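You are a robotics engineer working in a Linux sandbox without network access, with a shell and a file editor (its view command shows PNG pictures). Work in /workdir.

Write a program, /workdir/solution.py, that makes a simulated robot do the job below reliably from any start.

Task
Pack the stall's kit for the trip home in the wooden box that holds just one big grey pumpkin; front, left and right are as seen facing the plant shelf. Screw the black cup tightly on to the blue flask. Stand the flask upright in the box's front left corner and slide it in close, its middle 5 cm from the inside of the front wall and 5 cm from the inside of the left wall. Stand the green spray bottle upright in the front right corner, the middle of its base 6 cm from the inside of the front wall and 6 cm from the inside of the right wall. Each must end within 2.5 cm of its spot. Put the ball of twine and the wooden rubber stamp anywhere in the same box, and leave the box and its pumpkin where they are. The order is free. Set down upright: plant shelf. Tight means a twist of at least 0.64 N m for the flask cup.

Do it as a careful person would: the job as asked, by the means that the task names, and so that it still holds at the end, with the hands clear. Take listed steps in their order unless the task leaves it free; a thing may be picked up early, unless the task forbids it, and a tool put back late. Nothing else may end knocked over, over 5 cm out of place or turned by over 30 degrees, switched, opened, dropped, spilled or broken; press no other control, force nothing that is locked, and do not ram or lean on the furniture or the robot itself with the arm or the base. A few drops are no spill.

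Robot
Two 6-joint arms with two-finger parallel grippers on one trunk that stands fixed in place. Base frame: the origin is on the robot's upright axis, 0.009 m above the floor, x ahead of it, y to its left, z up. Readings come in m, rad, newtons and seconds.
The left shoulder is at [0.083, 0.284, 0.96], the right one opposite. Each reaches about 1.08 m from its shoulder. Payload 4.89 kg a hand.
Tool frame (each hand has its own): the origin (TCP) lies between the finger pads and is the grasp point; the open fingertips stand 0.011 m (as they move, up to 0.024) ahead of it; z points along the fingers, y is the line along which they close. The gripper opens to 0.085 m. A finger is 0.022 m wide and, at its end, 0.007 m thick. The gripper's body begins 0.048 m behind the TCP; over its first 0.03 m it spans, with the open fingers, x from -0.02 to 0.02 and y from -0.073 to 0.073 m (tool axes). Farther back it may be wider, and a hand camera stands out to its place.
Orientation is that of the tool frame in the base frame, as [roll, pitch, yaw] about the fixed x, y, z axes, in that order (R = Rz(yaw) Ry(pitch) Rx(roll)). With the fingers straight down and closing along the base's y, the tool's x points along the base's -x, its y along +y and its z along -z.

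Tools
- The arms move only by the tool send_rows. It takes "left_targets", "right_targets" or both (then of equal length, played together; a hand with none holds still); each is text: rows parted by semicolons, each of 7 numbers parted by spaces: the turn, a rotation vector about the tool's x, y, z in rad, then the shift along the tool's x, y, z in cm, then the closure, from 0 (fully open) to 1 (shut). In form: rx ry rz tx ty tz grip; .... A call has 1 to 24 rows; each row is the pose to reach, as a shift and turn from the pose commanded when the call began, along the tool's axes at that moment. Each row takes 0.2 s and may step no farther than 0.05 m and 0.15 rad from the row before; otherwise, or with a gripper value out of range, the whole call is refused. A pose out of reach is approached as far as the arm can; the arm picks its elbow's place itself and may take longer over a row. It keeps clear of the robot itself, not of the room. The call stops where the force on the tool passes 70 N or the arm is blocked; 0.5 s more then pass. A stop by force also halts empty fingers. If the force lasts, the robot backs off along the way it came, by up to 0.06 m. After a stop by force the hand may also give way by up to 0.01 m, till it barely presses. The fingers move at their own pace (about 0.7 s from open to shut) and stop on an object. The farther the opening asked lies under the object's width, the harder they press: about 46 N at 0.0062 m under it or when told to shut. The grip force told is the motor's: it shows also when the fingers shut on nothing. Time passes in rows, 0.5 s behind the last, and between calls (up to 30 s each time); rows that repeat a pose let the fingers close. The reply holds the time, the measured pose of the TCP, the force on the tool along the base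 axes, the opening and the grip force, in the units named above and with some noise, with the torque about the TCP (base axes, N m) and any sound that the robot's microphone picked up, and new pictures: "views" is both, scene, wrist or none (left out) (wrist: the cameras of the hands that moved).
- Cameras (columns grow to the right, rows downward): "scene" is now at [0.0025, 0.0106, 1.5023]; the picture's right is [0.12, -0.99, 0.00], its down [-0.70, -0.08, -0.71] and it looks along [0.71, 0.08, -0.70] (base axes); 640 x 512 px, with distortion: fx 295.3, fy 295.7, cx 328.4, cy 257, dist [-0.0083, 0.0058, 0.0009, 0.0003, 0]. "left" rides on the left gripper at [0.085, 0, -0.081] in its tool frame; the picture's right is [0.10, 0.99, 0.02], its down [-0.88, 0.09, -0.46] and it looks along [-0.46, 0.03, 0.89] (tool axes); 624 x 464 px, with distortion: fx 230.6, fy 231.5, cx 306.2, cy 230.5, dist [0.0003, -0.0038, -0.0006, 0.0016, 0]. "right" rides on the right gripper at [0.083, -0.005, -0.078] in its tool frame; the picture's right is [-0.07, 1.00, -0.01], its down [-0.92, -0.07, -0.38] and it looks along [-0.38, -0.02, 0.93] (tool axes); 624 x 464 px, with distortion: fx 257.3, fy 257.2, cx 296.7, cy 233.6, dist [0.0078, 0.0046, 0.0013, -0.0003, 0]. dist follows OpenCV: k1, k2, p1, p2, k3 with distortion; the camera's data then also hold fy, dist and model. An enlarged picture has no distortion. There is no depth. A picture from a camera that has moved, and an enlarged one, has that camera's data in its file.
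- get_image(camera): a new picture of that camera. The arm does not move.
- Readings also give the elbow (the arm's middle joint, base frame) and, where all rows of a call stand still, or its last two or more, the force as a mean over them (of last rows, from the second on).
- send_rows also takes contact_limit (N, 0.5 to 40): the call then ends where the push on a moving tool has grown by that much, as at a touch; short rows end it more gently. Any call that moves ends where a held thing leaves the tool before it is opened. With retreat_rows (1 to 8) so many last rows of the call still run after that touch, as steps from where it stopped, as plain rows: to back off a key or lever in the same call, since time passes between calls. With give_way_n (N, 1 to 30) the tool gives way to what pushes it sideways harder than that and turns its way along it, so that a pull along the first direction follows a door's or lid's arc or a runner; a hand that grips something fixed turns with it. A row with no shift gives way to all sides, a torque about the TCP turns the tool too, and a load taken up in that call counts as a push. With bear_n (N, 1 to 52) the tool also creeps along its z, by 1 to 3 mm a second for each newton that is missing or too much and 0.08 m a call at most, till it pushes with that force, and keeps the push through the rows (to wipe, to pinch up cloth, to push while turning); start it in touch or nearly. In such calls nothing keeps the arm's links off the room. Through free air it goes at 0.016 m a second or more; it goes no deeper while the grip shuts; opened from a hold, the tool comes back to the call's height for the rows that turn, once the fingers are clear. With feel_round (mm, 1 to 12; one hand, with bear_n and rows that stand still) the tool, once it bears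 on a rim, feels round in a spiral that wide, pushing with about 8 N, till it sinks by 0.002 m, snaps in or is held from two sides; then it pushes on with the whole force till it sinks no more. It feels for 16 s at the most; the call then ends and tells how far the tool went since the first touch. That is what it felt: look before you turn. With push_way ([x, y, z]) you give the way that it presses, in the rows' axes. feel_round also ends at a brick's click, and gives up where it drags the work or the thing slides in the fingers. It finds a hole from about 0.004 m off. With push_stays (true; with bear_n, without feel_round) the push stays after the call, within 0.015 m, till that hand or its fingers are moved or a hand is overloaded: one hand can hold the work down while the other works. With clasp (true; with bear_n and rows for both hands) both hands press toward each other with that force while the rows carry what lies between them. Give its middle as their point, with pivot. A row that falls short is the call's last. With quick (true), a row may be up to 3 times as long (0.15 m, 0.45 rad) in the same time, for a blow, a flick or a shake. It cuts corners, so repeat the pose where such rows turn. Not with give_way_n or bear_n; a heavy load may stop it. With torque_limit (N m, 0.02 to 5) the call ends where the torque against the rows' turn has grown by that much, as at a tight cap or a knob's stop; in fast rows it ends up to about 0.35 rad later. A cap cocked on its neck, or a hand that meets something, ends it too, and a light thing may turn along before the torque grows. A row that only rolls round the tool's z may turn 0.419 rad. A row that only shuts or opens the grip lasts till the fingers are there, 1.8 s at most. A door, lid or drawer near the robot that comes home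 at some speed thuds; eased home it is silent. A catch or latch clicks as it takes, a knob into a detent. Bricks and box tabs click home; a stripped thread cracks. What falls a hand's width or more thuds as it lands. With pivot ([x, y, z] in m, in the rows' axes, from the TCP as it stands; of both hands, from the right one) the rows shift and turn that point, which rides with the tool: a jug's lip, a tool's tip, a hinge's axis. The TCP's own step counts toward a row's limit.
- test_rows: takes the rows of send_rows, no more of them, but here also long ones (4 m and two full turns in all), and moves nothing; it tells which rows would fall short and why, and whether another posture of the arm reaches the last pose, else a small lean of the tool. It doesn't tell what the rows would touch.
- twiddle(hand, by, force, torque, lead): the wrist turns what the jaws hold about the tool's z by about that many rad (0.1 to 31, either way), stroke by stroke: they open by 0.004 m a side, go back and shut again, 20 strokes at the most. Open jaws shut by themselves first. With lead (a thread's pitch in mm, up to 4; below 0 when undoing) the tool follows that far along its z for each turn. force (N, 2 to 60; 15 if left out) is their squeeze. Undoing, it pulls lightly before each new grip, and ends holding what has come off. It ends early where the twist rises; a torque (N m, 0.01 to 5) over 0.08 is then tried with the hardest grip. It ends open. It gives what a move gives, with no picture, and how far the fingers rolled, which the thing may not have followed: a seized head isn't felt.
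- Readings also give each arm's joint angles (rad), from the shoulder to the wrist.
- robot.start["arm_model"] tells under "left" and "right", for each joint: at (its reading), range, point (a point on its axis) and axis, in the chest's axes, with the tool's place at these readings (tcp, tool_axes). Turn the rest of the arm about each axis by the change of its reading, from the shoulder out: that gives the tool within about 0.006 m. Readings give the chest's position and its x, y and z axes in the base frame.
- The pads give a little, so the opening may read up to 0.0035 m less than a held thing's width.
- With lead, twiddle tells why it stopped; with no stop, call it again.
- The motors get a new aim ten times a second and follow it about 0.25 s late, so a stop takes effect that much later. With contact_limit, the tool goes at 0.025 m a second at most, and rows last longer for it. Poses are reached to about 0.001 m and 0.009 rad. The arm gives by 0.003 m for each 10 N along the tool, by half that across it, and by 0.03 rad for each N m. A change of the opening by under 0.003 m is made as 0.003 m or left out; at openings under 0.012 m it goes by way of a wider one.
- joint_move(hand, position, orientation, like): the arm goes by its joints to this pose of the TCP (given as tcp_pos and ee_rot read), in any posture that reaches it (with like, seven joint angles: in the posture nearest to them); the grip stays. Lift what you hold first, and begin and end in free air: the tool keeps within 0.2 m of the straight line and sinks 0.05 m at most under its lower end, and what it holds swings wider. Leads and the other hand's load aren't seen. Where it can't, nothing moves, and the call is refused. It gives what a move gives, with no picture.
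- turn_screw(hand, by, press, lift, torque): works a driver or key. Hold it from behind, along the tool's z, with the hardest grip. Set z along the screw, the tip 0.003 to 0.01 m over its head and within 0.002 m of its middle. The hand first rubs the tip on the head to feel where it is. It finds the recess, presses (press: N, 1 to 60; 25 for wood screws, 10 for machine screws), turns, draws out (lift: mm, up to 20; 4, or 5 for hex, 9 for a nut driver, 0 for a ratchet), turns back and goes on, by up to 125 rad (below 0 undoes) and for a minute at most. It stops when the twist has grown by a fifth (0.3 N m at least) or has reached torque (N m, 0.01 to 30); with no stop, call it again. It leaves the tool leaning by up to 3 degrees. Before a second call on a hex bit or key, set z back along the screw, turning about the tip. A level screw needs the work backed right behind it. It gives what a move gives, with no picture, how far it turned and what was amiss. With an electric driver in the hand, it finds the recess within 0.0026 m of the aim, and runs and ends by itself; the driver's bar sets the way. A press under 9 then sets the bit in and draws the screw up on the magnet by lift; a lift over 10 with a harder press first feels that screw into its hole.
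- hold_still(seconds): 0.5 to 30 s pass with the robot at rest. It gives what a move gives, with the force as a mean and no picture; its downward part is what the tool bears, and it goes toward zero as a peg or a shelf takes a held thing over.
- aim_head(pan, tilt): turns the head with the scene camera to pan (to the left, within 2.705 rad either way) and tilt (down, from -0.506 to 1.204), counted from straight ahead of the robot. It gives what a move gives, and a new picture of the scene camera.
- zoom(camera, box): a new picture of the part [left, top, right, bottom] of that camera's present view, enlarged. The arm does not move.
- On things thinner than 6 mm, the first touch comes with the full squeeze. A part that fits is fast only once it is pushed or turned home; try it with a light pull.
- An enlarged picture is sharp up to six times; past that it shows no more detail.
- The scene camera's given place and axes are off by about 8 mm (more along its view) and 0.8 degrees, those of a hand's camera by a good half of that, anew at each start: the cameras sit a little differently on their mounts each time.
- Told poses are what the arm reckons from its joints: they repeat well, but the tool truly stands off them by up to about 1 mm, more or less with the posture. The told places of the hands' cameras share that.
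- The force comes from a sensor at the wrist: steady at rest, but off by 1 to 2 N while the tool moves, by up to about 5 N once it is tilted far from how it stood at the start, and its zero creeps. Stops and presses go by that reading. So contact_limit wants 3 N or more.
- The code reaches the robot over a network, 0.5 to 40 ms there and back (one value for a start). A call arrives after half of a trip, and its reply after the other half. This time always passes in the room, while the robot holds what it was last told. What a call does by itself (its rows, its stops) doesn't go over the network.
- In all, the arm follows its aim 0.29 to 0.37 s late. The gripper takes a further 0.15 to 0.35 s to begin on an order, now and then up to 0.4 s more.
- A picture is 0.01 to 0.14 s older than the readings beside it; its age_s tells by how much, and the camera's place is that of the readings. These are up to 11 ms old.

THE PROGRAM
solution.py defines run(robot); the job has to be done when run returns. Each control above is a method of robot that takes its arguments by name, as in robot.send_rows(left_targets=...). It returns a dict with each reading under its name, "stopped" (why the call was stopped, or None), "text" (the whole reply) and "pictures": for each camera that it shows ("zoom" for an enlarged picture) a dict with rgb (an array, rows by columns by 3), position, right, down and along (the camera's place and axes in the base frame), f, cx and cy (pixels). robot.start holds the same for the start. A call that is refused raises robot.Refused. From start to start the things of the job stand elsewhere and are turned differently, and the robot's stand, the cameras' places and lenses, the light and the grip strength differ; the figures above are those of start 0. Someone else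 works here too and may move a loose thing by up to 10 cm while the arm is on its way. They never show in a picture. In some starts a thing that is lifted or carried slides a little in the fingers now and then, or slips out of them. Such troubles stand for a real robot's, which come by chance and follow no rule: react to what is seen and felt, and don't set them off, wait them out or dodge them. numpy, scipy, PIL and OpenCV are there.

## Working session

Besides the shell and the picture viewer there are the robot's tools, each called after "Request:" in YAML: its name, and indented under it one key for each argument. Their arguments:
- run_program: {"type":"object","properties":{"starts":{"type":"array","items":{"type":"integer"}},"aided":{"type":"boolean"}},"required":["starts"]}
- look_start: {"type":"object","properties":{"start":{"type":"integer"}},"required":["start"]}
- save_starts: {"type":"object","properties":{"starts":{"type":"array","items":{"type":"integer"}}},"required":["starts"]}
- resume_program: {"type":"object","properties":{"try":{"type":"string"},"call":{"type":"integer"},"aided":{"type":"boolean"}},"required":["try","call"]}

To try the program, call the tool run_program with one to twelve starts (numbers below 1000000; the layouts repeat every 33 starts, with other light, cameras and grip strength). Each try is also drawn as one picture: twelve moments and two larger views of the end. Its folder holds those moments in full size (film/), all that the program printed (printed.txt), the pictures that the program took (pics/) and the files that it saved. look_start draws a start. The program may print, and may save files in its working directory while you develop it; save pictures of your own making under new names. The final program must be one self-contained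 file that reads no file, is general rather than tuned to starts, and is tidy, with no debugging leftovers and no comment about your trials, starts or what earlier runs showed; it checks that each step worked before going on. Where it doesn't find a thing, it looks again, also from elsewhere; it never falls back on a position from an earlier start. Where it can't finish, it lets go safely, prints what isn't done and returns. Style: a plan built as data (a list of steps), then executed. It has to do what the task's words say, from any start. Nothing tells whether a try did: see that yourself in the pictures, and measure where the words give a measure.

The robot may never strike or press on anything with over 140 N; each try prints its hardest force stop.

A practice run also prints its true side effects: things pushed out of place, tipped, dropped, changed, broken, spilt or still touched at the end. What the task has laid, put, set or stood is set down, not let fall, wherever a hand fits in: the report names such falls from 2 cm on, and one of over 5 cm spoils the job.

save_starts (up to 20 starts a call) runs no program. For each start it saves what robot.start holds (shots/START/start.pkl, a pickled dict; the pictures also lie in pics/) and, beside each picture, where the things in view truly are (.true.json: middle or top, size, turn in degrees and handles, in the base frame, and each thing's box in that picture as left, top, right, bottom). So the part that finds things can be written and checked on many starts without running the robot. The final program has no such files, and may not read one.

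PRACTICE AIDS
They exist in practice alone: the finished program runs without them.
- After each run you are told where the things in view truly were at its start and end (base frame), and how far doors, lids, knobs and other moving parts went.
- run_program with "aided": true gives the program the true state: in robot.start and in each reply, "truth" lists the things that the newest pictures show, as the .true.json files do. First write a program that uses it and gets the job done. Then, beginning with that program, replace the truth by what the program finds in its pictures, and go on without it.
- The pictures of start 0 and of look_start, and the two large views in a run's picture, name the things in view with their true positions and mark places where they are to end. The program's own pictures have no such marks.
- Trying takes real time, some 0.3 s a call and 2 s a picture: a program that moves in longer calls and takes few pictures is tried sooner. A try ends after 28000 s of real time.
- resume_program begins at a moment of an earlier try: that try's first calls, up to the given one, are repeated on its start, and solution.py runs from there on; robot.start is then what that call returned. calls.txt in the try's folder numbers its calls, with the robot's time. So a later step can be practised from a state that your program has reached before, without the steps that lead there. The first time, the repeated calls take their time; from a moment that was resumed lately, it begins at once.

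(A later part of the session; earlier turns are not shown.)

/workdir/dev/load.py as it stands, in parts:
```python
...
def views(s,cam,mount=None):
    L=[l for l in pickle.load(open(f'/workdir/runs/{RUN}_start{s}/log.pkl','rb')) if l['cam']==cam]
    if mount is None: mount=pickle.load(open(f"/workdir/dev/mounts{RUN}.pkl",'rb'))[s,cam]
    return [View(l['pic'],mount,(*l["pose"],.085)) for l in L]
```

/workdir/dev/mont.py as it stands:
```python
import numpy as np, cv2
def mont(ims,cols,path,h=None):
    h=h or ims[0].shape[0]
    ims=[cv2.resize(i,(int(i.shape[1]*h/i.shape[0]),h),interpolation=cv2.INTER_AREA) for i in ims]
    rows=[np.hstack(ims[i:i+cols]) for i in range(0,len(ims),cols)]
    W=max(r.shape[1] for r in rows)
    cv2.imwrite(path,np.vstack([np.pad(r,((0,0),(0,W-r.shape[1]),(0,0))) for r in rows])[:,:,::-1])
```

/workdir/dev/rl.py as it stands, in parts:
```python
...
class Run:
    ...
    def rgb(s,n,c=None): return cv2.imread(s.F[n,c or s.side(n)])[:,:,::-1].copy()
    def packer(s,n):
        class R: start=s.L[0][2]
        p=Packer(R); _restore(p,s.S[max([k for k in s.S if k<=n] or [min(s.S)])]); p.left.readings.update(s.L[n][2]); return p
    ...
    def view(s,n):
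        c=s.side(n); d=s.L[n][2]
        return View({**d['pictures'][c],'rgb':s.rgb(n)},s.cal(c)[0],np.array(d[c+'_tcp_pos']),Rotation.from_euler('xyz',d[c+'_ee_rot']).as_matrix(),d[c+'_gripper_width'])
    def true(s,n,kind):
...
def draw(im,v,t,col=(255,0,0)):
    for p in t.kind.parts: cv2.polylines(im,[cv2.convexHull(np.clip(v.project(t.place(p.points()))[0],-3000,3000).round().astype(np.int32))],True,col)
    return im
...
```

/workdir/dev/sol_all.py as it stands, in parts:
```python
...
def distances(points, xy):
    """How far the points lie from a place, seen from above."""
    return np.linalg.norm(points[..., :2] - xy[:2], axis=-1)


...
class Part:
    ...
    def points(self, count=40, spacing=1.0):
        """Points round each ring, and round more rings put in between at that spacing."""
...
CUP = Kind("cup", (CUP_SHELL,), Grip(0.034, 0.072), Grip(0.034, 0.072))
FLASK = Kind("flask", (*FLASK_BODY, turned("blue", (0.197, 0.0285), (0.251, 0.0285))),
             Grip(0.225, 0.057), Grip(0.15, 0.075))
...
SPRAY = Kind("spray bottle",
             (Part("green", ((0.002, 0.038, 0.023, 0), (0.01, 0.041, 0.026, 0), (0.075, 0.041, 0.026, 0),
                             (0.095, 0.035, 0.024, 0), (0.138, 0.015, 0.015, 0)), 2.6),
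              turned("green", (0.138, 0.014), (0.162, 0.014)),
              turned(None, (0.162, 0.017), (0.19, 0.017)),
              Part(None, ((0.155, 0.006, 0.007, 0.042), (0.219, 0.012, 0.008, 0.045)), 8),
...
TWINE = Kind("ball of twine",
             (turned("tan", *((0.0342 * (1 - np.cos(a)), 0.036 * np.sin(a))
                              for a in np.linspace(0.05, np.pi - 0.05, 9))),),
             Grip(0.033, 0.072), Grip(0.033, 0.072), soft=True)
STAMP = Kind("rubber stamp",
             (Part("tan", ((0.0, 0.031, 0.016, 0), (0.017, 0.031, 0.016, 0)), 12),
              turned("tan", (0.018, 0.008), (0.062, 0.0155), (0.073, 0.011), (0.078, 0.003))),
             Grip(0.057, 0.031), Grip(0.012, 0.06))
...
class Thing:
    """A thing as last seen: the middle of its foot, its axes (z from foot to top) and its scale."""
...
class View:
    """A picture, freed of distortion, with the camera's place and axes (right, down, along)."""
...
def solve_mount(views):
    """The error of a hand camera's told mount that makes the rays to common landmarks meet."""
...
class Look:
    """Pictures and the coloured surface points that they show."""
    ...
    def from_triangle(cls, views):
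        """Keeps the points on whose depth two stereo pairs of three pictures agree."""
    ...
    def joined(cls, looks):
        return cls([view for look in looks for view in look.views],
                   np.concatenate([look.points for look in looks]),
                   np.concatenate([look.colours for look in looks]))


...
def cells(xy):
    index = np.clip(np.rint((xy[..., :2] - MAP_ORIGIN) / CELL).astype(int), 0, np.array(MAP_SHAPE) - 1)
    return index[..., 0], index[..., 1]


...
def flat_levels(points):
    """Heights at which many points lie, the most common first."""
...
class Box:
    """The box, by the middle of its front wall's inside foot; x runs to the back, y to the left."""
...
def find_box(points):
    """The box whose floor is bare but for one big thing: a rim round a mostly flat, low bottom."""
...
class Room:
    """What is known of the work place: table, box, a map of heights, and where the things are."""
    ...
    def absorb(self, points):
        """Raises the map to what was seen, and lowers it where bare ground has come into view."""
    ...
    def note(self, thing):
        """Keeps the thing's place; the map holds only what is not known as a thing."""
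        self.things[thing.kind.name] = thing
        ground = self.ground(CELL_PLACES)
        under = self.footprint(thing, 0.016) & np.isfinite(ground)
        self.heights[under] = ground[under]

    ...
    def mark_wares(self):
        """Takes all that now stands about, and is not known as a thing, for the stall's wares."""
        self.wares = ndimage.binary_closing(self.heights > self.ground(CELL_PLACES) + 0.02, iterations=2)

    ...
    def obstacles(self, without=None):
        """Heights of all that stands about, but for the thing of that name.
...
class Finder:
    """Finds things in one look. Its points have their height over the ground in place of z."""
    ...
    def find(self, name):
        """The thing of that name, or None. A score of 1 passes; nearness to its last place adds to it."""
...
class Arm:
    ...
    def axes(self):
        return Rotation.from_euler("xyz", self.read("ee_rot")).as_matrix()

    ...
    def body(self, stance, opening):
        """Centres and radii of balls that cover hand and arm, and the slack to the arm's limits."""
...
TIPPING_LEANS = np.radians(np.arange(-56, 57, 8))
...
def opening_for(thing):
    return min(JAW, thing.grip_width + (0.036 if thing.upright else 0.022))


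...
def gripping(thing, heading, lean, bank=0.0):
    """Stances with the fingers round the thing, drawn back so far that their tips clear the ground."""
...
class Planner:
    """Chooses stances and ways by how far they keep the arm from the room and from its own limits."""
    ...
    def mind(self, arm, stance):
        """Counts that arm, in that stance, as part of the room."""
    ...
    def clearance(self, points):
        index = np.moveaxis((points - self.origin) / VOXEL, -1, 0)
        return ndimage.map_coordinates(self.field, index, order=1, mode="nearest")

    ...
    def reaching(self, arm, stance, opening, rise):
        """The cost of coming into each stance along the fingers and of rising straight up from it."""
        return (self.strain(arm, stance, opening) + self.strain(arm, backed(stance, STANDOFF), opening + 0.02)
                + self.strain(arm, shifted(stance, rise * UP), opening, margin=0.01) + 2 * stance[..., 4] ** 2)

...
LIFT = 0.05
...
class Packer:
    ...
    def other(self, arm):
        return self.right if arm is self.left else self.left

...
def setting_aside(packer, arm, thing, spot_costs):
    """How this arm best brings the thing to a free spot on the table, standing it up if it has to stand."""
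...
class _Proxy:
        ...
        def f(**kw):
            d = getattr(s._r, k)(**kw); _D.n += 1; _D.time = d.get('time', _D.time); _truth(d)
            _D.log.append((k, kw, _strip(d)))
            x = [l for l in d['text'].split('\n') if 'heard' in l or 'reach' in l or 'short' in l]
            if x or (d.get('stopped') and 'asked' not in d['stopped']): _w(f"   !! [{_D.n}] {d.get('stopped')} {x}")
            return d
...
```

```bash
cd /workdir; cat dev/src/60_arm.py; cat dev/wrap.py
```

```text
# ---------------------------------------------------------------- the arms
# A stance is six numbers: the TCP's place, the hand's heading, its lean toward that heading and its bank about it.

JAW, FINGERTIP = 0.085, 0.023
UPPER_ARM, FOREARM, WRIST_OFFSET, WRIST_LINK, HAND_LENGTH = 0.425, 0.392, 0.134, 0.1, 0.242
ROWS_PER_CALL = 24


def stance_at(place, heading, lean, bank=0.0):
    return np.stack(np.broadcast_arrays(*np.moveaxis(place, -1, 0), heading, lean, bank), -1)


def hand_axes(stance):
    heading, lean, bank = np.moveaxis(stance[..., 3:, None], -2, 0)
    ahead = np.concatenate([np.cos(heading), np.sin(heading), np.zeros_like(heading)], -1)
    y = np.cos(bank) * np.cross(UP, ahead) + np.sin(bank) * UP
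    z = np.sin(lean) * ahead - np.cos(lean) * np.cross(ahead, y)
    return np.stack([np.cross(y, z), y, z], -1)


def shifted(stance, offset):
    return stance_at(stance[..., :3] + offset, *np.moveaxis(stance[..., 3:], -1, 0))


def backed(stance, distance):
    return shifted(stance, -distance * hand_axes(stance)[..., 2])


def hand_balls(opening):
    """Balls (x, y, z, radius) in the tool frame that cover the gripper, its camera and the last joint."""
    balls = [(0.085, 0, -0.08, 0.03), (0.06, 0, -0.115, 0.026), (0, 0, -0.075, 0.027),
             (0, 0, -0.11, 0.042), (0, 0, -0.15, 0.042), (0, 0, -0.19, 0.044),
             (0, 0, -HAND_LENGTH, 0.052), (0, 0, -0.275, 0.045)]
    for side in (-1, 1):
        balls += [(0, side * (opening / 2 + 0.002), 0.002, 0.011),
                  (0, side * (opening / 2 + 0.006), -0.016, 0.014),
                  (0, side * (opening / 2 + 0.011), -0.04, 0.02),
                  (0, side * 0.048, -0.065, 0.025), (0, side * 0.03, -0.095, 0.028)]
    return np.array(balls)


class Arm:
    """One arm with its gripper and camera. Both arms share one record of the latest readings."""

    def __init__(self, robot, side, readings):
        self.robot, self.side, self.readings = robot, side, readings
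        self.sign = 1 if side == "left" else -1
        self.base = np.add(readings["chest position"], readings["arm_model"][side]["point"][0])
        self.rest = np.array([0.42, 0.62 * self.sign, 1.2, 0.5 * self.sign, 0.0, 0.0])
        self.closure = 0.0
        self.mount = np.zeros(6)
        self.white = np.ones(3)

    def read(self, name):
        return np.array(self.readings[f"{self.side}_{name}"], float)

    @property
    def opening(self):
        return float(self.read("gripper_width"))

    @property
    def axes(self):
        return Rotation.from_euler("xyz", self.read("ee_rot")).as_matrix()

    @property
    def stance(self):
        place, (x, y, z) = self.read("tcp_pos"), self.axes.T
        swing = self.swing(place - HAND_LENGTH * z)
        heading = swing + (np.arctan2(-y[0], y[1]) - swing + np.pi) % (2 * np.pi) - np.pi
        ahead = about_z(heading)[:, 0]
        return stance_at(place, heading, np.arctan2(z @ ahead, -x @ ahead), np.arcsin(y[2]))

    def swing(self, wrist):
        """The direction of the arm's plane when the wrist is there."""
        x, y = np.moveaxis(wrist - self.base, -1, 0)[:2]
        return np.arctan2(y, x) + self.sign * np.arcsin(WRIST_OFFSET / np.maximum(np.hypot(x, y), 0.14))

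    def body(self, stance, opening):
        """Centres and radii of balls that cover hand and arm, and the slack to the arm's limits."""
        axes, balls = hand_axes(stance), hand_balls(opening)
        wrist = stance[..., :3] - HAND_LENGTH * axes[..., 2]
        swing = self.swing(wrist)
        across = np.stack([-np.sin(swing), np.cos(swing), np.zeros_like(swing)], -1)
        link = np.cross(axes[..., 2], across)
        inner = wrist - WRIST_LINK * unit(link)
        outer = inner + self.sign * WRIST_OFFSET * across
        span, toward = np.linalg.norm(outer - self.base, axis=-1), unit(outer - self.base)
        out = ((span ** 2 + UPPER_ARM ** 2 - FOREARM ** 2) / (2 * span))[..., None]
        rise = np.sqrt(np.maximum(UPPER_ARM ** 2 - out ** 2, 0))
        elbow = self.base + out * toward + rise * np.cross(toward, across)
        joints = [((wrist + inner) / 2, 0.045), (inner, 0.054), (1.35 * inner - 0.35 * wrist, 0.045),
                  ((inner + outer) / 2, 0.045), (outer, 0.064)]
        joints += [(outer + share * (elbow - outer), 0.052) for share in (0.17, 0.34, 0.5, 0.67, 0.84)]
        shoulder = self.base - self.sign * WRIST_OFFSET * across
        joints += [(elbow, 0.085)] + [(shoulder + share * (elbow - self.base), 0.085) for share in (0.0, 0.5, 1.0)]
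        centres = np.concatenate([stance[..., None, :3] + balls[:, :3] @ np.swapaxes(axes, -1, -2),
                                  np.stack([centre for centre, _ in joints], -2)], -2)
        slack = np.min([0.805 - span, span - 0.22,
                        distances(wrist, np.zeros(2)) - 0.26, distances(wrist, self.base) - 0.235,
                        0.2 * (2.85 - np.abs(stance[..., 3] - swing)),
                        0.2 * (np.linalg.norm(link, axis=-1) - 0.5)], axis=0)
        return centres, np.append(balls[:, 3], [radius for _, radius in joints]), slack

    def call(self, control, **arguments):
        try:
            reply = getattr(self.robot, control)(**arguments)
        except self.robot.Refused as refusal:
            raise Mishap(f"the {self.side} arm refused: {refusal}") from refusal
        self.readings.update(reply)
        return reply

    def send(self, rows, **options):
        """Sends rows of turn and shift. Tells whether a limit of force or torque ended them."""
        text = "; ".join(" ".join(f"{value:.5f}" for value in (*row, self.closure)) for row in rows)
        stopped = self.call("send_rows", **{f"{self.side}_targets": text}, **options)["stopped"]
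        if stopped and "asked" not in stopped:
            raise Mishap(stopped)
        return bool(stopped)

    def follow(self, *stances, step=0.042, settle=0, **options):
        """Moves through the stances, by step in each row. Tells whether a touch ended the move."""
        path = [self.stance]
        for stance in stances:
            change = stance - path[-1]
            length = max(np.linalg.norm(change[:3]), 0.34 * np.linalg.norm(change[3:]))
            path += list(np.linspace(path[-1], stance, int(length / step) + 2)[1:])
        path = np.array(path[1:] + path[-1:] * settle)
        for rows in np.array_split(path, -(-len(path) // ROWS_PER_CALL)):
            turns = Rotation.from_matrix(self.axes.T @ hand_axes(rows)).as_rotvec()
            shifts = 100 * (rows[:, :3] - self.read("tcp_pos")) @ self.axes
            if self.send(np.hstack([turns, shifts]), **options):
                return True
            miss = self.stance - rows[-1]
            if np.linalg.norm(miss[:3]) > 0.015 or np.linalg.norm(miss[3:]) > 0.08:
                raise Mishap(f"the {self.side} arm fell short")
        return False

    def grip(self, opening, **options):
        self.closure = 1 - opening / JAW
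        self.send(np.zeros((2, 6)), **options)

    def squeeze(self, thing):
        """Shuts the fingers on a rigid thing; on a soft one they close step by step till they press it firmly."""
        for share in (0.72, 0.66, 0.6, 0.54, 0.48) if thing.kind.soft else (0.0,):
            if share * thing.grip_width < (1 - self.closure) * JAW - 0.001:
                self.grip(share * thing.grip_width, views="wrist")
                if self.read("grip_force") > 11:
                    break

    def holds(self, thing):
        if not thing.kind.soft:
            return abs(self.opening - thing.grip_width) < 0.012
        if self.read("grip_force") < 5:
            self.squeeze(thing)
        return self.read("grip_force") > 2 and self.opening > thing.grip_width / 4

    def picture(self):
        """The view that came with the last call."""
        return View(self.readings["pictures"][self.side], self.mount, self.read("tcp_pos"), self.axes,
                    self.opening)

    def view(self, *stances, **options):
        """Moves through the stances, comes to rest and takes a picture."""
        self.follow(*stances, settle=4, views="wrist", **options)
        return self.picture()

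    def triangle(self, stance, span):
        """Three pictures from round the stance, span apart."""
        x, y, _ = hand_axes(stance).T
        upward = -x if stance[4] > 0.1 else x
        return [self.view(shifted(stance, span * offset)) for offset in (-y / 2, y / 2, 0.87 * upward)]


# ================================================================ DEV WRAPPER (not part of the final program)
import pickle as _pk, time as _tm, traceback as _tb
np.set_printoptions(precision=3, suppress=True, linewidth=200)
_NM = {'flask': 'vacuum flask', 'cup': 'flask cup', 'spray bottle': 'plant mister', 'ball of twine': 'twine ball', 'rubber stamp': 'rubber stamp'}
class _D: T = {}; states = {}; n = 0; log = []; f = None; robot = None; time = 0; aided = False; last = {}; packer = None
def _truth(d):
    for t in d.get('truth') or []:
        _D.aided = True
        k = t['name'] + ('_top' if 'top' in t else '')
        if k in _NM.values() and k in _D.T and np.linalg.norm(np.subtract(t['centre'], _D.T[k]['centre'])) > .004:
            _w(f"   TRUE {k} {_D.T[k]['centre']} -> {t['centre']} tilt {t['tilt']} yaw {t['yaw']}")
        _D.T[k] = t
def _w(s):
    if _D.f: _D.f.write(s + '\n'); _D.f.flush()
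def _fmt(a):
    if isinstance(a, Thing):
        s = f"<{a.kind.name}{'+cup' if a.kind is SHUT_FLASK else ''}{'' if a.upright else ' LYING'} {a.foot} s{a.scale:.2f}"
        t = _D.T.get(_NM[a.kind.name])
        if t:
            c = np.array(t['centre'][:2]); y = np.radians(t['yaw'])
            if a.kind is SPRAY and a.upright: c = c + .0075 * np.array([np.cos(y), np.sin(y)]); s += f" dyaw {(np.degrees(a.yaw - y) + 90) % 180 - 90:.0f}"
            s += f" err {np.round(1e3 * (a.middle[:2] - c), 1)}"
        return s + '>'
    if isinstance(a, Transfer): return f"{a.arm.side} {a.thing.kind.name} pick {a.pick} put {a.put} cost {a.cost:.1f}"
    if isinstance(a, Room):
        s = f"table {a.table:.4f} box {a.box.origin} {np.degrees(a.box.yaw):.1f} {a.box.width:.3f} {list(a.things)}"
        bt = _D.T.get('left wooden box_top')
        if bt:
            y = np.radians(bt['yaw'] + 90); s += f" boxerr {np.round(1e3 * (a.box.origin - bt['top'] - about_z(y) @ [-.24, 0, 0]), 1)} {np.degrees(a.box.yaw - y):.1f}"
        return s
    if isinstance(a, (float, np.floating)): return f"{a:.3f}"
    if isinstance(a, str) and '\n' in a: return ' | '.join(l for l in a.split('\n') if not l.startswith(('chest', 'head', 'time', 'right_')) and 'joint' not in l and 'elbow' not in l)
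    return str(a)
def trace(*a):
    if a[0] == 'candidate' and a[2] < .6: return
    _w(f"{'    ' if a[0] == 'candidate' else f'[{_D.n} {_D.time:.0f}s] '}" + ' '.join(_fmt(x) for x in a))
    if a[0] in ('step', 'mark', 'look', 'transfer') and _D.packer and _D.packer.room and getattr(_D.robot, 'replay', 0) is not True:
        p = _D.packer
        st = dict(table=p.room.table, heights=p.room.heights.astype(np.float16), on_table=p.room.on_table, wares=p.room.wares, box=vars(p.room.box),
                  things=[([k for k, v in globals().items() if v is t.kind][0], t.foot, t.axes, t.scale) for t in p.room.things.values()],
                  arms=[(x.mount, x.white, x.closure) for x in p.arms])
        _D.states[_D.n] = st
    if a[0] in ('twiddle', 'twist', 'down') and _D.aided:
        _D.proxy.get_image(camera='scene')
        _w('   ' + ' '.join(f"{k}: {_D.T[k]['centre']} yaw {_D.T[k]['yaw']} tilt {_D.T[k]['tilt']};" for k in (('flask cup', 'vacuum flask') if a[0] != 'down' else [_NM[_D.packer.carrying.thing.kind.name]])))
class _Proxy:
    def __init__(s, r): s._r = r; s.start = r.start; s.Refused = r.Refused
    def __getattr__(s, k):
        def f(**kw):
            d = getattr(s._r, k)(**kw); _D.n += 1; _D.time = d.get('time', _D.time); _truth(d)
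            _D.log.append((k, kw, _strip(d)))
            x = [l for l in d['text'].split('\n') if 'heard' in l or 'reach' in l or 'short' in l]
            if x or (d.get('stopped') and 'asked' not in d['stopped']): _w(f"   !! [{_D.n}] {d.get('stopped')} {x}")
            return d
        return f
def _strip(d): return {**d, 'pictures': {c: {k: v for k, v in p.items() if k != 'rgb'} for c, p in (d.get('pictures') or {}).items()}}
_init = Packer.__init__
def _init2(self, robot): _init(self, robot); _D.packer = self
Packer.__init__ = _init2
def _restore(p, st):
    r = p.room = Room(st['table'], Box(**st['box'])); r.heights = st['heights'].astype(np.float32); r.on_table = st['on_table']; r.box = Box(**st['box']); r.wares = st.get('wares', np.zeros(MAP_SHAPE, bool))
    r.things = {globals()[k].name: Thing(globals()[k], *v) for k, *v in st['things']}
    for x, v in zip(p.arms, st['arms']): x.mount, x.white, x.closure = v
_run = run
def run(robot):
    _D.f = open('dbg.txt', 'w'); _D.robot = robot; _truth(robot.start); _D.log.append(('start', {}, _strip(robot.start))); t0 = _tm.process_time()
    _D.proxy = _Proxy(robot)
    try: globals().get('_experiment', _run)(_D.proxy)
    except Exception: _w(_tb.format_exc()); print('CRASH')
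    finally:
        _w(f'END calls {_D.n} time {_D.time:.0f} cpu {_tm.process_time() - t0:.0f}')
        if getattr(robot, 'replay', 0) is not True: _pk.dump(_D.log, open('log.pkl', 'wb')); _pk.dump(_D.states, open('states.pkl', 'wb'))
```

```bash
cd /workdir; for d in runs/02[0-3]*; do [ -f $d/calls.txt ] && echo $d $(tail -1 $d/calls.txt); done | sort -k3 -n | tail -4; cat dev/t_right.py; ls runs/022_start206/pics | tail -12; cat runs/022_start206/pics/$(ls runs/022_start206/pics | grep json | tail -1)
```

```text
runs/021_start38 531 1262.2 s send_rows
runs/020_start42 527 1351.7 s send_rows
runs/021_start45 505 1407.7 s send_rows
runs/020_start37 1330 3428.5 s send_rows
from rl import *
# feasibility of standing up things that lie about in the box or on the table
rng=np.random.default_rng(1)
for rn in('011_start3','011_start16'):
  r=Run(rn); n=[n for n,k,s in r.ev if k=='step' and 'spray' in s][0]
  for kind,side,where in((SPRAY,-1,'box'),(SHUT_FLASK,1,'box'),(SPRAY,-1,'table'),(SHUT_FLASK,1,'table'),(CUP,1,'table'))[:int((sys.argv+[9])[1])]:
    p=r.packer(n); room=p.room; room.things={}; H=room.obstacles(kind.name); o=[]; t0=time.time(); sp=room.table_spots(.03); sp=sp[sp[:,1]<.5]
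    while len(o)<14:
        a=rng.uniform(-np.pi,np.pi); ax=about_z(a)@Rotation.from_euler('zy',[rng.choice([-1,1])*np.pi/2,np.radians(95 if side<0 else 90)]).as_matrix()
        t=Thing(kind,room.box.spot(.08+rng.normal(0,.05),side*.08+rng.normal(0,.05)),ax).resting_at(room.box.origin[2]) if where=='box' else Thing(kind,sp[rng.integers(len(sp))],ax).resting_at(room.table); S=t.surface(.01)
        if (room.box.inset(S).min()<0 if where=='box' else room.from_edge(t.middle)<.03) or (H[cells(S)]-S[:,2]).max()>.02: continue
        o.append(min((setting_aside(p,arm,t,lambda s:0).cost,arm.side[0]) for arm in p.arms))
    print(kind.name,where,' '.join(f'{s}{c:.0f}' for c,s in sorted(o)),f'{time.time()-t0:.0f}s')
276_right.json
276_right.png
277_right.json
277_right.png
278_right.json
278_right.png
280_right.json
280_right.png
281_right.json
281_right.png
282_right.json
282_right.png
{"position": [0.3653, 0.2661, 1.1679], "right": [-0.8217, 0.5671, 0.0558], "down": [0.4994, 0.6697, 0.5497], "along": [0.2744, 0.4796, -0.8335], "f": 271.0, "cx": 322.5, "cy": 224.0, "fy": 270.9, "dist": [0.0071, -0.011, -0.0007, -0.0002, 0], "model": "radial", "age_s": 0.138}
```

```bash
cd /workdir; cat dev/src/50_find.py
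```

```text
# ---------------------------------------------------------------- finding the things

LEVER = 0.05  # angles are fitted as arcs of this radius, so that all unknowns are lengths


def outline(thing, view):
    """For each coloured part: its colour, points on its open outline and their normals in the picture."""
    parts, hulls = thing.kind.parts, []
    for part in parts:
        points = thing.place(part.points())
        pixels = np.clip(view.project(points)[0], -3000, 3000).astype(np.float32)
        order = cv2.convexHull(pixels, returnPoints=False).ravel()
        hulls.append((points[order], pixels[order]))
    for index, (part, (points, pixels)) in enumerate(zip(parts, hulls)):
        if part.colour is None:
            continue
        covers = [hulls[k][1] for k, other in enumerate(parts)
                  if k > index or (k < index and other.colour == part.colour)]
        loop = np.vstack([points, points[:1]])
        run = np.append(0, np.cumsum(np.linalg.norm(np.diff(loop, axis=0), axis=1)))
        marks = np.arange(0, run[-1], 0.004)
        samples = np.column_stack([np.interp(marks, run, loop[:, k]) for k in range(3)])
        along = (np.roll(pixels, -1, 0) - pixels)[np.searchsorted(run, marks, "right") - 1]
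        free = np.array([all(cv2.pointPolygonTest(cover, tuple(pixel), True) < -1 for cover in covers)
                         for pixel in view.project(samples)[0]], bool)
        free &= view.sample(view.clear, samples)[1]
        if free.sum() > 5:
            yield part.colour, samples[free], unit(along[free, ::-1] * [1, -1])


def nearest_edges(view, match, points, normals, reach):
    """Where the colour ends, looking along each normal, and how sharply it does so."""
    pixels, depth = view.project(points)
    span = int(np.clip(reach * view.K[0, 0] / np.median(depth), 3, 40))
    steps = np.arange(-span - 2, span + 2.1, 0.5)
    grid = (pixels[:, None] + steps[:, None] * normals[:, None]).astype(np.float32)
    inside, colour = (cv2.remap(image, grid, None, cv2.INTER_LINEAR, borderMode=cv2.BORDER_REPLICATE)
                      for image in (match, view.rgb))
    drop = np.clip(inside[:, :-8] - inside[:, 8:], 0, 0.6)
    change = np.linalg.norm(colour[:, 2:-6].astype(float) - colour[:, 6:-2], axis=2)
    best = (drop * change).argmax(1)
    return pixels + steps[4:-4][best, None] * normals, drop[np.arange(len(best)), best]


def fit_outline(thing, views, white, free="xy", reach=0.016):
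    """Moves the thing till its outline lies on the colours' edges. Also gives the share that fits.

    free names what may change: x, y, z, the turn about the upright (t), its slope (s) and its roll (r).
    """
    slots = ["xyztsr".index(letter) for letter in free]
    colours = {part.colour for part in thing.kind.parts} - {None}
    matches = [{colour: likeness(colour, view.rgb, white) for colour in colours} for view in views]

    def moved(values):
        change = np.zeros(6)
        change[slots] = values
        turn, slope, roll = change[3:] / LEVER
        swing = Rotation.from_rotvec(about_z(thing.yaw) @ [0.0, slope, turn]).as_matrix()
        return replace(thing, foot=thing.foot + change[:3], axes=swing @ thing.axes @ about_z(roll))

    def misses(values):
        trial = moved(values)
        parts = [0.05 * values]
        for view, local, normals, edges in found:
            pixels, depth = view.project(trial.place(local))
            parts.append(np.sum((pixels - edges) * normals, 1) * depth / view.K[0, 0])
        return np.concatenate(parts)

    for search in (reach, reach, reach / 2, 0.004, 0.003):
        found, total = [], 0
        for view, match in zip(views, matches):
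            for colour, points, normals in outline(thing, view):
                edges, drop = nearest_edges(view, match[colour], points, normals, search)
                local = (points - thing.foot) @ thing.axes / thing.scale
                found.append((view, local[drop > 0.2], normals[drop > 0.2], edges[drop > 0.2]))
                total += len(points)
        if sum(len(entry[1]) for entry in found) < 12 * len(views):
            return thing, 0.0
        result = least_squares(misses, np.zeros(len(slots)), loss="cauchy", f_scale=search / 4, x_scale=0.01)
        thing = moved(result.x)
    return thing, np.sum(np.abs(result.fun[len(slots):]) < 0.0022) / total


def heaps(points, spread, apart=0.02):
    """Places over which the points heap up, the densest first."""
    covered = np.zeros(MAP_SHAPE, np.float32)
    covered[cells(points)] = 1
    density = cv2.GaussianBlur(covered, (0, 0), spread / CELL)
    peaks = (density == ndimage.maximum_filter(density, 2 * round(apart / CELL) + 1)) & (density > 0.12)
    return CELL_PLACES[peaks][np.argsort(-density[peaks])]


def long_way(offsets):
    """The direction, as an angle, in which the offsets spread the most."""
    x, y = np.linalg.eigh(offsets[:, :2].T @ offsets[:, :2])[1][:, 1]
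    return np.arctan2(y, x)


class Finder:
    """Finds things in one look. Its points have their height over the ground in place of z."""

    def __init__(self, room, look, white):
        self.room, self.views, self.places, self.white = room, look.views, look.points, white
        points = look.points - UP * room.ground(look.points)[:, None]
        keep = np.nonzero((points[:, 2] > -0.02) & (points[:, 2] < 0.3))[0]
        voxels = np.rint(points[keep] / 0.002).astype(np.int64) @ [1, 1 << 12, 1 << 24]
        keep = keep[np.unique(voxels, return_index=True)[1]]
        self.points, self.colours = points[keep], look.colours[keep]

    def coloured(self, colour, low, high):
        """The points of that colour between two heights."""
        layer = (self.points[:, 2] > low) & (self.points[:, 2] < high)
        if not layer.any():
            return self.points[layer]
        return self.points[layer][likeness(colour, self.colours[layer], self.white) > 0.5]

    def standing(self, kind, xy, yaw=0.0, scale=1.0):
        return Thing(kind, np.append(xy[:2], self.room.ground(xy)), about_z(yaw), scale)

    def fit(self, guess, free="xy"):
        views = self.views if len(self.views) <= 3 else self.views[::3]
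        views = sorted(views, key=lambda view: distances(view.position, guess.foot))[:4]
        return fit_outline(guess, views, self.white, free)

    def guesses(self, kind, colour, low, high):
        """The thing where it was, and stood wherever its colour reaches from low toward high."""
        last = self.room.things.get(kind.name)
        if last is not None and np.isfinite(self.room.ground(last.foot)):
            yield self.standing(kind, last.foot, last.yaw)
        points = self.coloured(colour, low, high)
        for xy in heaps(points, 0.022)[:6]:
            near = points[distances(points, xy) < 0.055]
            if len(near) >= 60 and np.percentile(near[:, 2], 97) > (low + high) / 2:
                middle = np.percentile(near, [3, 97], axis=0).mean(0)
                if np.isfinite(self.room.ground(middle)):
                    yield self.standing(kind, middle, long_way(near - near.mean(0)))

    def toppled(self, kind, colour, points):
        """The thing lying or, if it is tall, leaning, in the ways that fit these points; the best way first."""
        model = Thing(kind, np.zeros(3), np.eye(3))
        skin, whole = cKDTree(model.surface(0.003, colour)), model.surface(0.02)
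        points, middle = points[::len(points) // 150 + 1], skin.data.mean(0)

        def posed(values):
            axes = Rotation.from_euler("zyz", values[2:] / LEVER).as_matrix()
            return Thing(kind, np.append(values[:2] - axes[:2] @ middle, -(whole @ axes[2]).min()), axes)

        def misses(values):
            thing = posed(values)
            flatness = 0.0 if kind.tall else 2.5 * (values[2:4] / LEVER - np.pi / 2)
            return np.append(skin.query((points - thing.foot) @ thing.axes)[0], flatness)

        rolls = np.radians((-135, -45, 45, 135) if kind.flat_sided else (90,))
        tilts = np.radians((88, 45) if kind.tall else (90,))
        headings = long_way(points - points.mean(0)) + np.arange(4) * np.pi / 2
        fits = [least_squares(misses, [*points.mean(0)[:2], *LEVER * np.array(angles)], loss="cauchy", f_scale=0.005,
                              x_scale=0.01, max_nfev=20) for angles in itertools.product(rolls, tilts, headings)]
        ways = []
        for thing in (posed(fit.x) for fit in sorted(fits, key=lambda fit: fit.cost)):
            ground = self.room.ground(thing.middle)
            if np.isfinite(ground) and all(np.linalg.norm(thing.axes - way.axes) > 0.8 for way in ways):
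                ways.append(thing.resting_at(ground))
        return ways

    def top_shown(self, thing):
        """How well depth and colour within the outline of the thing's top part show that it is there."""
        view, part = self.views[0], thing.kind.parts[-1]
        top = thing.place(part.points(spacing=0.004))
        shape = cv2.fillConvexPoly(np.zeros_like(view.clear), view.hull(top), 1)
        for lower in thing.kind.parts[:-1]:
            cv2.fillConvexPoly(shape, view.hull(thing.place(lower.points())), 0)
        shape = cv2.erode(shape, np.ones((3, 3)))
        within = self.places[np.logical_and(*view.sample(shape, self.places))]
        gaps, nearest = cKDTree(top).query(within)
        on = gaps < 3 * self.blur(thing.middle[:2])
        behind = ~on & (view.project(within)[1] > view.project(top[nearest])[1])
        match = likeness(part.colour, view.rgb, self.white)[(shape > 0) & (view.clear > 0)]
        return (on.sum() + 10) / (on.sum() + behind.sum() + 15) * (match.sum() + 10) / (match.size + 20)

    def fallen(self, kind, colour):
        """The toppled thing wherever its colour shows, with how well its outline and its top fit."""
        points = self.coloured(colour, 0.012, 0.3)
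        for xy in heaps(points, 0.022, kind.height / 2)[:4]:
            near = points[distances(points, xy) < 0.75 * kind.height]
            if len(near) < 60 or np.percentile(near[:, 2], 90) < 0.022:
                continue
            for guess in [way for way in self.toppled(kind, colour, near)[:4] if not way.upright]:
                thing, share = self.fit(self.fit(guess, "xyt")[0], "xyztsr")
                rise = thing.bottom - guess.bottom
                if -0.015 < rise < 0.15 * kind.height and thing.axes[2, 2] > -0.3 and not thing.upright:
                    yield thing if rise > 0.01 else thing.resting_at(guess.bottom), share * self.top_shown(thing)

    def top_colours(self, xy):
        """The balanced colours of what stands at this place; black where nothing does."""
        top = self.colours[(distances(self.points, xy) < 0.028) & (self.points[:, 2] > 0.03)]
        return top / (255 * self.white) if len(top) else np.zeros((1, 3))

    def cups(self):
        """Black things of the cup's outline; dark green ones don't count."""
        for cup, share in (*map(self.fit, self.guesses(CUP, "black", 0.025, 0.08)), *self.fallen(CUP, "black")):
            red, green, _ = np.median(self.top_colours(cup.middle), axis=0) + 0.02
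            yield cup, share / (0.4 if cup.upright else 0.44) * ramp(green / red, 1.24, 1.08)

    def flasks(self):
        """Blue things of the flask's outline, with or without the cup on."""
        for guess in self.guesses(FLASK, "blue", 0.1, 0.24):
            for kind in (FLASK, SHUT_FLASK):
                flask, share = self.fit(replace(guess, kind=kind))
                yield flask, share / 0.35
        if last := self.room.things.get(FLASK.name):
            for flask, share in self.fallen(last.kind, "blue"):
                yield flask, share / 0.4

    def bottles(self):
        """Green things of the spray bottle's outline, with the nozzle either way."""
        for guess in self.guesses(SPRAY, "green", 0.04, 0.17):
            head = self.points[(distances(self.points, guess.foot) < 0.07)
                               & (np.abs(self.points[:, 2] - 0.215) < 0.018)]
            yaw = long_way(head - head.mean(0)) if len(head) > 150 else guess.yaw
            for nozzle in (yaw, yaw + np.pi):
                bottle, share = self.fit(replace(guess, axes=about_z(nozzle)), "xyt")
                yield bottle, share / 0.42
        for bottle, share in self.fallen(SPRAY, "green"):
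            yield bottle, share / 0.36

    def blur(self, xy):
        """How far the points may be off at this place."""
        return max(0.004, 0.02 * min(np.linalg.norm(view.position - [*xy, self.room.table]) for view in self.views))

    def cover(self, points, radius):
        """The share of a disc of that radius over which there are points."""
        return min(1.0, len(set(zip(*cells(points)))) * CELL ** 2 / (np.pi * radius ** 2))

    def drabness(self, xy):
        """1 where what stands at this place is of one dull colour, 0 where it is bright or striped."""
        low, high = np.percentile(np.ptp(self.top_colours(xy), axis=1), [15, 88])
        return ramp(2 * high - low, 0.55, 0.33)

    def balls(self):
        """Drab domes of the twine's size that rest on the ground."""
        tan, raised = self.coloured("tan", 0.025, 0.09), self.points[self.points[:, 2] > 0.025]
        seeds = [(xy, tan) for xy in heaps(tan[tan[:, 2] > 0.045], 0.014)[:12]]
        if TWINE.name in self.room.things:
            seeds.append((self.room.things[TWINE.name].foot[:2], raised[raised[:, 2] < 0.09]))
        for xy, points in seeds:
            near = points[distances(points, xy) < 0.045]
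            if len(near) < 100:
                continue

            def misses(ball, points=near):
                return np.linalg.norm((points - ball[:3]) / [1, 1, 0.96], axis=1) - ball[3]

            ball = least_squares(lambda b: np.append(misses(b), [3 * (b[2] - 0.96 * b[3])] * 8),
                                 [*xy, 0.034, 0.036], loss="soft_l1", f_scale=0.0015, x_scale=0.01).x
            fitting = near[np.abs(misses(ball)) < self.blur(xy)]
            around = np.sum((distances(raised, ball) < ball[3] + 0.01) & (raised[:, 2] < 0.11))
            if 0.029 < ball[3] < 0.0425 and abs(ball[2] - 0.96 * ball[3]) < 0.009:
                roundness = self.cover(fitting, ball[3]) * len(fitting) / max(around, len(near))
                yield self.standing(TWINE, ball, scale=ball[3] / 0.036), roundness * self.drabness(ball) / 0.42

    def stamps(self):
        """Small tan knobs as high as the stamp's, with nothing but a low block close round them."""
        tan = self.coloured("tan", 0.045, 0.095)
        for xy in heaps(tan, 0.008)[:25]:
            near = tan[distances(tan, xy) < 0.022]
            if len(near) < 40 or not 0.066 < np.percentile(near[:, 2], 92) < 0.09:
                continue
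            knob = least_squares(lambda k: np.linalg.norm(near - k, axis=1) - 0.0155, [*xy, 0.062],
                                 loss="soft_l1", f_scale=0.002, x_scale=0.01,
                                 bounds=([*(xy - 0.012), 0.057], [*(xy + 0.012), 0.067])).x
            away, height = distances(self.points, knob), self.points[:, 2]
            stray = np.sum((away > 0.018 + self.blur(xy) / 2) & (away < 0.042) & (height > 0.032) & (height < 0.1))
            block = self.points[(away < 0.036) & (np.abs(height - 0.017) < 0.007)]
            yield (self.standing(STAMP, knob, long_way(block - knob)),
                   self.cover(near, 0.0155) * self.cover(block, 0.01) * (len(near) / (len(near) + stray)) ** 2 / 0.6)
        yield from self.fallen_stamps()

    def fallen_stamps(self):
        """Low tan heaps that have the shape of the stamp on its side and stand free."""
        raised, last = self.points[self.points[:, 2] > 0.012], self.room.things.get(STAMP.name)
        bare = np.zeros(MAP_SHAPE, bool)
        bare[cells(self.points[self.points[:, 2] < 0.008])] = True
        for xy in heaps(self.coloured("tan", 0.018, 0.04), 0.016)[:12]:
            near = raised[(distances(raised, xy) < 0.055) & (raised[:, 2] < 0.1)]
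            if len(near) < 100 or not 0.02 < np.median(near[:, 2]) < 0.038 or self.blur(xy) > 0.0098:
                continue
            for stamp in self.toppled(STAMP, "tan", near)[:1]:
                wide, tight = (self.room.footprint(stamp, margin) for margin in (0.022, 0.008))
                around = raised[wide[cells(raised)]]
                fitting = cKDTree(stamp.resting_at(0.0).surface(0.003)).query(around)[0] < 0.003 + self.blur(xy) / 3
                known = last is not None and distances(stamp.middle, last.middle) < 0.015
                free = 1.0 if known else ramp(bare[wide & ~tight].mean(), 0.35, 0.7)
                yield stamp, self.cover(around[fitting], 0.027) * (fitting.sum() / (len(around) + 1)) ** 2 * free / 0.5

    def find(self, name):
        """The thing of that name, or None. A score of 1 passes; nearness to its last place adds to it."""
        search = {CUP.name: self.cups, FLASK.name: self.flasks, SPRAY.name: self.bottles,
                  TWINE.name: self.balls, STAMP.name: self.stamps}[name]
        last = self.room.things.get(name)
        best, best_score = None, 1.0
        for thing, score in search():
            trace("candidate", thing, score)
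            if last is not None:
                score *= np.interp(distances(thing.middle, last.middle), (0.015, 0.05, 0.3), (1.4, 1.1, 0.9))
                score *= 0.7 if self.room.taken_by_another(thing) else 1.0
                score *= self.room.box.holds(thing) or not self.room.box.holds(last)
            if score > best_score and np.isfinite(thing.foot[2]):
                best, best_score = thing, score
        return best


def slide_between(before, thing, after, expected):
    """How far a held thing plainly hangs lower than expected, by its look when it was gripped and now."""
    points = thing.surface(0.004)
    near = np.linalg.norm(points - thing.grip_point, axis=1) < 0.07
    colours, seen = before.sample(before.rgb, points[near])
    slides = np.arange(0.0, 0.05, 0.002)
    now = after.sample(after.rgb, expected.surface(0.004)[near][seen] - slides[:, None, None] * UP)[0]
    change = np.log((now + 12.0) / (colours[seen] + 12.0))
    mismatch = np.abs(change - np.median(change, axis=1, keepdims=True)).mean((1, 2))
    return slides[mismatch.argmin()] if mismatch.min() < 0.7 * mismatch[0] else 0.0
```

```bash
cd /workdir; grep -n 'sweep\|room ' runs/023_start206/dbg.txt | cut -c1-220; ls runs/022_start206/pics | grep png | tail -30 | tr '\n' ' '; cat > dev/t206.py <<'E'
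from rl import *
import json
r=Run('020_start41'); n=[n for n,k,s in r.ev if k=='step' and 'spray' in s][0]
p=r.packer(n); room=p.room
d='/workdir/runs/022_start206/pics/'
def mount_in_tool(side):
    s=r.L[0][2]; c=s['pictures'][side]; R=Rotation.from_euler('xyz',s[side+'_ee_rot']).as_matrix()
    return R.T@(np.array(c['position'])-s[side+'_tcp_pos']), R.T@np.column_stack([c['right'],c['down'],c['along']])
def view(f,mount=np.zeros(6)):
    side=f.split('_')[1]; j=json.load(open(d+f+'.json')); t,M=mount_in_tool(side)
    R=np.column_stack([j['right'],j['down'],j['along']])@M.T
    return View({**j,'rgb':cv2.imread(d+f+'.png')[:,:,::-1].copy()},mount,np.array(j['position'])-R@t,R,.085)
F={s:sorted(f[:-4] for f in os.listdir(d) if f.endswith(s+'.png')) for s in('left','right')}
cal={}
for s in F:
    m=solve_mount([view(f) for f in F[s][1:19:3]])
    look=Look.joined([Look.from_triangle([view(f,m) for f in F[s][k:k+3]]) for k in range(1,19,3)])
    pav=np.median(look.colours[np.abs(look.points[:,2])<.1],axis=0); cal[s]=(m,pav/pav.mean(),look)
box=find_box(cal['right'][2].points); room=p.room=Room(flat_levels(cal['left'][2].points)[0],box)
room.absorb(cal['left'][2].points); bl=cal['right'][2]; room.absorb(bl.points[~room.on_table[cells(bl.points)]])
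fi=Finder(room,cal['left'][2],cal['left'][1])
for k in (FLASK,SPRAY,CUP,TWINE,STAMP):
    if t:=fi.find(k.name): room.note(t)
room.mark_wares(); room.things={SPRAY.name:room.things[SPRAY.name]}
allf=sorted(F['left']+F['right'])[-24:]
ims=[]
for k in range(0,24,3):
    s=allf[k].split('_')[1]; look=Look.from_triangle([view(f,cal[s][0]) for f in allf[k:k+3]])
    t=Finder(room,look,cal[s][1]).find(SPRAY.name)
    print(allf[k],t and (t.foot,t.axes[:,2],t.axes[:,0],t.grip_point))
    im=look.views[0].rgb.copy()
    if t: room.note(t); draw(im,look.views[0],t)
    ims.append(im)
    room.absorb(look.points[distances(look.points,room.things[SPRAY.name].middle)<.25])
    if t: print('   ',[setting_aside(p,a,t,lambda s:0).cost for a in p.arms])
cv2.imwrite('/workdir/dev/a.jpg',cv2.resize(np.vstack([np.hstack(ims[:4]),np.hstack(ims[4:])])[:,:,::-1],None,fx=.55,fy=.55))
pickle.dump((room.heights,room.on_table,room.table,vars(room.box),t.foot,t.axes),open('/tmp/r206.pkl','wb'))
E
cd dev; python t206.py
```

```text
2:[21 45s] sweep right [ 0.004 -0.002 -0.009 -0.005  0.001 -0.001] [1.093 0.985 0.922]
3:[46 105s] sweep left [-0.004  0.003 -0.     0.003  0.     0.008] [1.04  0.992 0.968]
13:[46 105s] room table 0.7664 box [ 0.659 -0.216  0.737] 1.2 0.310 ['flask', 'spray bottle', 'cup', 'ball of twine', 'rubber stamp'] boxerr [ 3.6 -0.7  0.8] 0.2
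235_right.png 236_right.png 238_right.png 241_right.png 242_right.png 243_right.png 247_right.png 248_right.png 249_right.png 252_right.png 253_right.png 254_right.png 256_right.png 257_right.png 258_right.png 260_right.png 261_right.png 262_right.png 267_right.png 268_right.png 269_right.png 271_right.png 272_right.png 273_right.png 276_right.png 277_right.png 278_right.png 280_right.png 281_right.png 282_right.png 247_right None
252_right None
256_right (array([0.497, 0.319, 0.792]), array([-0.397,  0.914,  0.088]), array([0.917, 0.391, 0.074]), array([0.438, 0.454, 0.805]))
    [np.float64(8.141095162924714), np.float64(14.743748663156833)]
260_right (array([0.501, 0.322, 0.796]), array([-0.428,  0.903, -0.037]), array([0.902, 0.43 , 0.034]), array([0.438, 0.455, 0.79 ]))
    [inf, np.float64(174.95605146171326)]
267_right None
271_right None
276_right None
280_right (array([0.501, 0.321, 0.796]), array([-0.434,  0.9  , -0.041]), array([0.899, 0.435, 0.044]), array([0.437, 0.455, 0.79 ]))
    [inf, np.float64(176.3671125084838)]
```

View /workdir/dev/a.jpg

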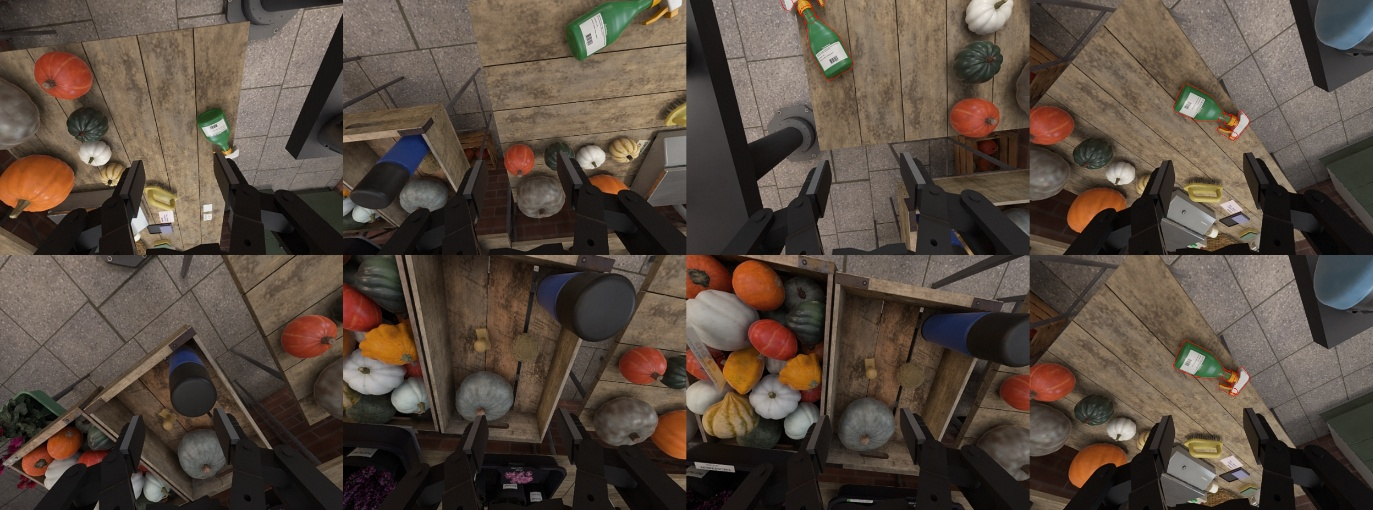

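```bash
cd /workdir/dev; cat > t206b.py <<'E'
from rl import *
r=Run('020_start41'); n=[n for n,k,s in r.ev if k=='step' and 'spray' in s][0]
p=r.packer(n)
H,OT,tb,bx,foot,axes=pickle.load(open('/tmp/r206.pkl','rb'))
room=p.room=Room(tb,Box(**bx)); room.heights=H; room.on_table=OT; thing=Thing(SPRAY,foot,axes); room.note(thing)
print(p.left.base, thing.bottom, tb)
for arm in p.arms:
    o=p.other(arm); pl=Planner(room,without=SPRAY.name).mind(o,o.rest); opening=opening_for(thing)
    for ht in (-1,0):
      for lean in TIPPING_LEANS[::2]:
        pk=gripping(thing,thing.yaw+np.pi*ht,lean,0.)
        c,rad,sl=arm.body(pk,opening); g=pl.clearance(c)-rad
        print(arm.side,ht,round(np.degrees(lean)),f'{pl.reaching(arm,pk,opening,LIFT):.0f} gap {g.min():.4f} ball {g.argmin()} slack {sl:.3f} shallow {np.linalg.norm(pk[:3]-thing.grip_point):.4f}')
O=room.obstacles(SPRAY.name); i,j=cells(thing.grip_point)
print(np.round(1e3*(O[i-10:i+11,j-10:j+11]-tb)).clip(-9,99).astype(int))
E
python t206b.py
```

```text
[0.06 0.42 0.96] 0.7669074535369873 0.7669074535369873
left -1 -56 354 gap -0.0026 ball 29 slack 0.036 shallow 0.0036
left -1 -40 351 gap -0.0027 ball 29 slack 0.061 shallow 0.0062
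left -1 -24 357 gap -0.0041 ball 29 slack 0.084 shallow 0.0061
left -1 -8 381 gap -0.0081 ball 29 slack 0.058 shallow 0.0044
left -1 8 424 gap -0.0146 ball 29 slack 0.034 shallow 0.0044
left -1 24 483 gap -0.0214 ball 29 slack 0.021 shallow 0.0061
left -1 40 586 gap -0.0381 ball 29 slack 0.022 shallow 0.0062
left -1 56 630 gap -0.0473 ball 29 slack 0.040 shallow 0.0036
left 0 -56 629 gap -0.0473 ball 29 slack 0.040 shallow 0.0036
left 0 -40 585 gap -0.0381 ball 29 slack 0.022 shallow 0.0062
left 0 -24 483 gap -0.0214 ball 29 slack 0.021 shallow 0.0061
left 0 -8 424 gap -0.0146 ball 29 slack 0.034 shallow 0.0044
left 0 8 381 gap -0.0081 ball 29 slack 0.058 shallow 0.0044
left 0 24 357 gap -0.0041 ball 29 slack 0.084 shallow 0.0061
left 0 40 351 gap -0.0027 ball 29 slack 0.061 shallow 0.0062
left 0 56 410 gap -0.0300 ball 0 slack 0.036 shallow 0.0036
right -1 -56 3 gap 0.0129 ball 8 slack 0.027 shallow 0.0036
right -1 -40 2 gap 0.0152 ball 8 slack 0.054 shallow 0.0062
right -1 -24 1 gap 0.0157 ball 8 slack 0.023 shallow 0.0061
right -1 -8 436 gap 0.0143 ball 8 slack -0.018 shallow 0.0044
right -1 8 749 gap 0.0143 ball 8 slack -0.065 shallow 0.0044
right -1 24 1078 gap 0.0157 ball 8 slack -0.115 shallow 0.0061
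right -1 40 1404 gap 0.0043 ball 0 slack -0.165 shallow 0.0062
right -1 56 1714 gap -0.0300 ball 0 slack -0.213 shallow 0.0036
right 0 -56 1713 gap 0.0129 ball 8 slack -0.213 shallow 0.0036
right 0 -40 1403 gap 0.0152 ball 8 slack -0.165 shallow 0.0062
right 0 -24 1078 gap 0.0157 ball 8 slack -0.115 shallow 0.0061
right 0 -8 749 gap 0.0143 ball 8 slack -0.065 shallow 0.0044
right 0 8 436 gap 0.0143 ball 8 slack -0.018 shallow 0.0044
right 0 24 1 gap 0.0157 ball 8 slack 0.023 shallow 0.0061
right 0 40 104 gap 0.0043 ball 0 slack 0.054 shallow 0.0062
right 0 56 175 gap -0.0300 ball 0 slack 0.027 shallow 0.0036
[[0 0 0 0 0 0 0 0 0 0 0 0 0 0 0 0 0 0 0 0 0]
 [0 0 0 0 0 0 0 0 0 0 0 0 0 0 0 0 0 0 0 0 0]
 [0 0 0 0 0 0 0 0 0 0 0 0 0 0 0 0 0 0 0 0 0]
 [0 0 0 0 0 0 0 0 0 0 0 0 0 0 0 0 0 0 0 0 0]
 [0 0 0 0 0 0 0 0 0 0 0 0 0 0 0 0 0 0 0 0 0]
 [0 0 0 0 0 0 0 0 0 0 0 0 0 0 0 0 0 0 0 0 0]
 [0 0 0 0 0 0 0 0 0 0 0 0 0 0 0 0 0 0 0 0 0]
 [0 0 0 0 0 0 0 0 0 0 0 0 0 0 0 0 0 0 0 0 0]
 [0 0 0 0 0 0 0 0 0 0 0 0 0 0 0 0 0 0 0 0 0]
 [0 0 0 0 0 0 0 0 0 0 0 0 0 0 0 0 0 0 0 0 0]
 [0 0 0 0 0 0 0 0 0 0 0 0 0 0 0 0 0 0 0 0 0]
 [0 0 0 0 0 0 0 0 0 0 0 0 0 0 0 0 0 0 0 0 0]
 [0 0 0 0 0 0 0 0 0 0 0 0 0 0 0 0 0 0 0 0 0]
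 [0 0 0 0 0 0 0 0 0 0 0 0 0 0 0 0 0 0 0 0 0]
 [0 0 0 0 0 0 0 0 0 0 0 0 0 0 0 0 0 0 0 0 0]
 [0 0 0 0 0 0 0 0 0 0 0 0 0 0 0 0 0 0 0 0 0]
 [0 0 0 0 0 0 0 0 0 0 0 0 0 0 0 0 0 0 0 0 0]
 [0 0 0 0 0 0 0 0 0 0 0 0 0 0 0 0 0 0 0 0 0]
 [0 0 0 0 0 0 0 0 0 0 0 0 0 0 0 0 0 0 0 0 0]
 [0 0 0 0 0 0 0 0 0 0 0 0 0 0 0 0 0 0 0 0 0]
 [0 0 0 0 0 0 0 0 0 0 0 0 0 0 0 0 0 0 0 0 0]]
```

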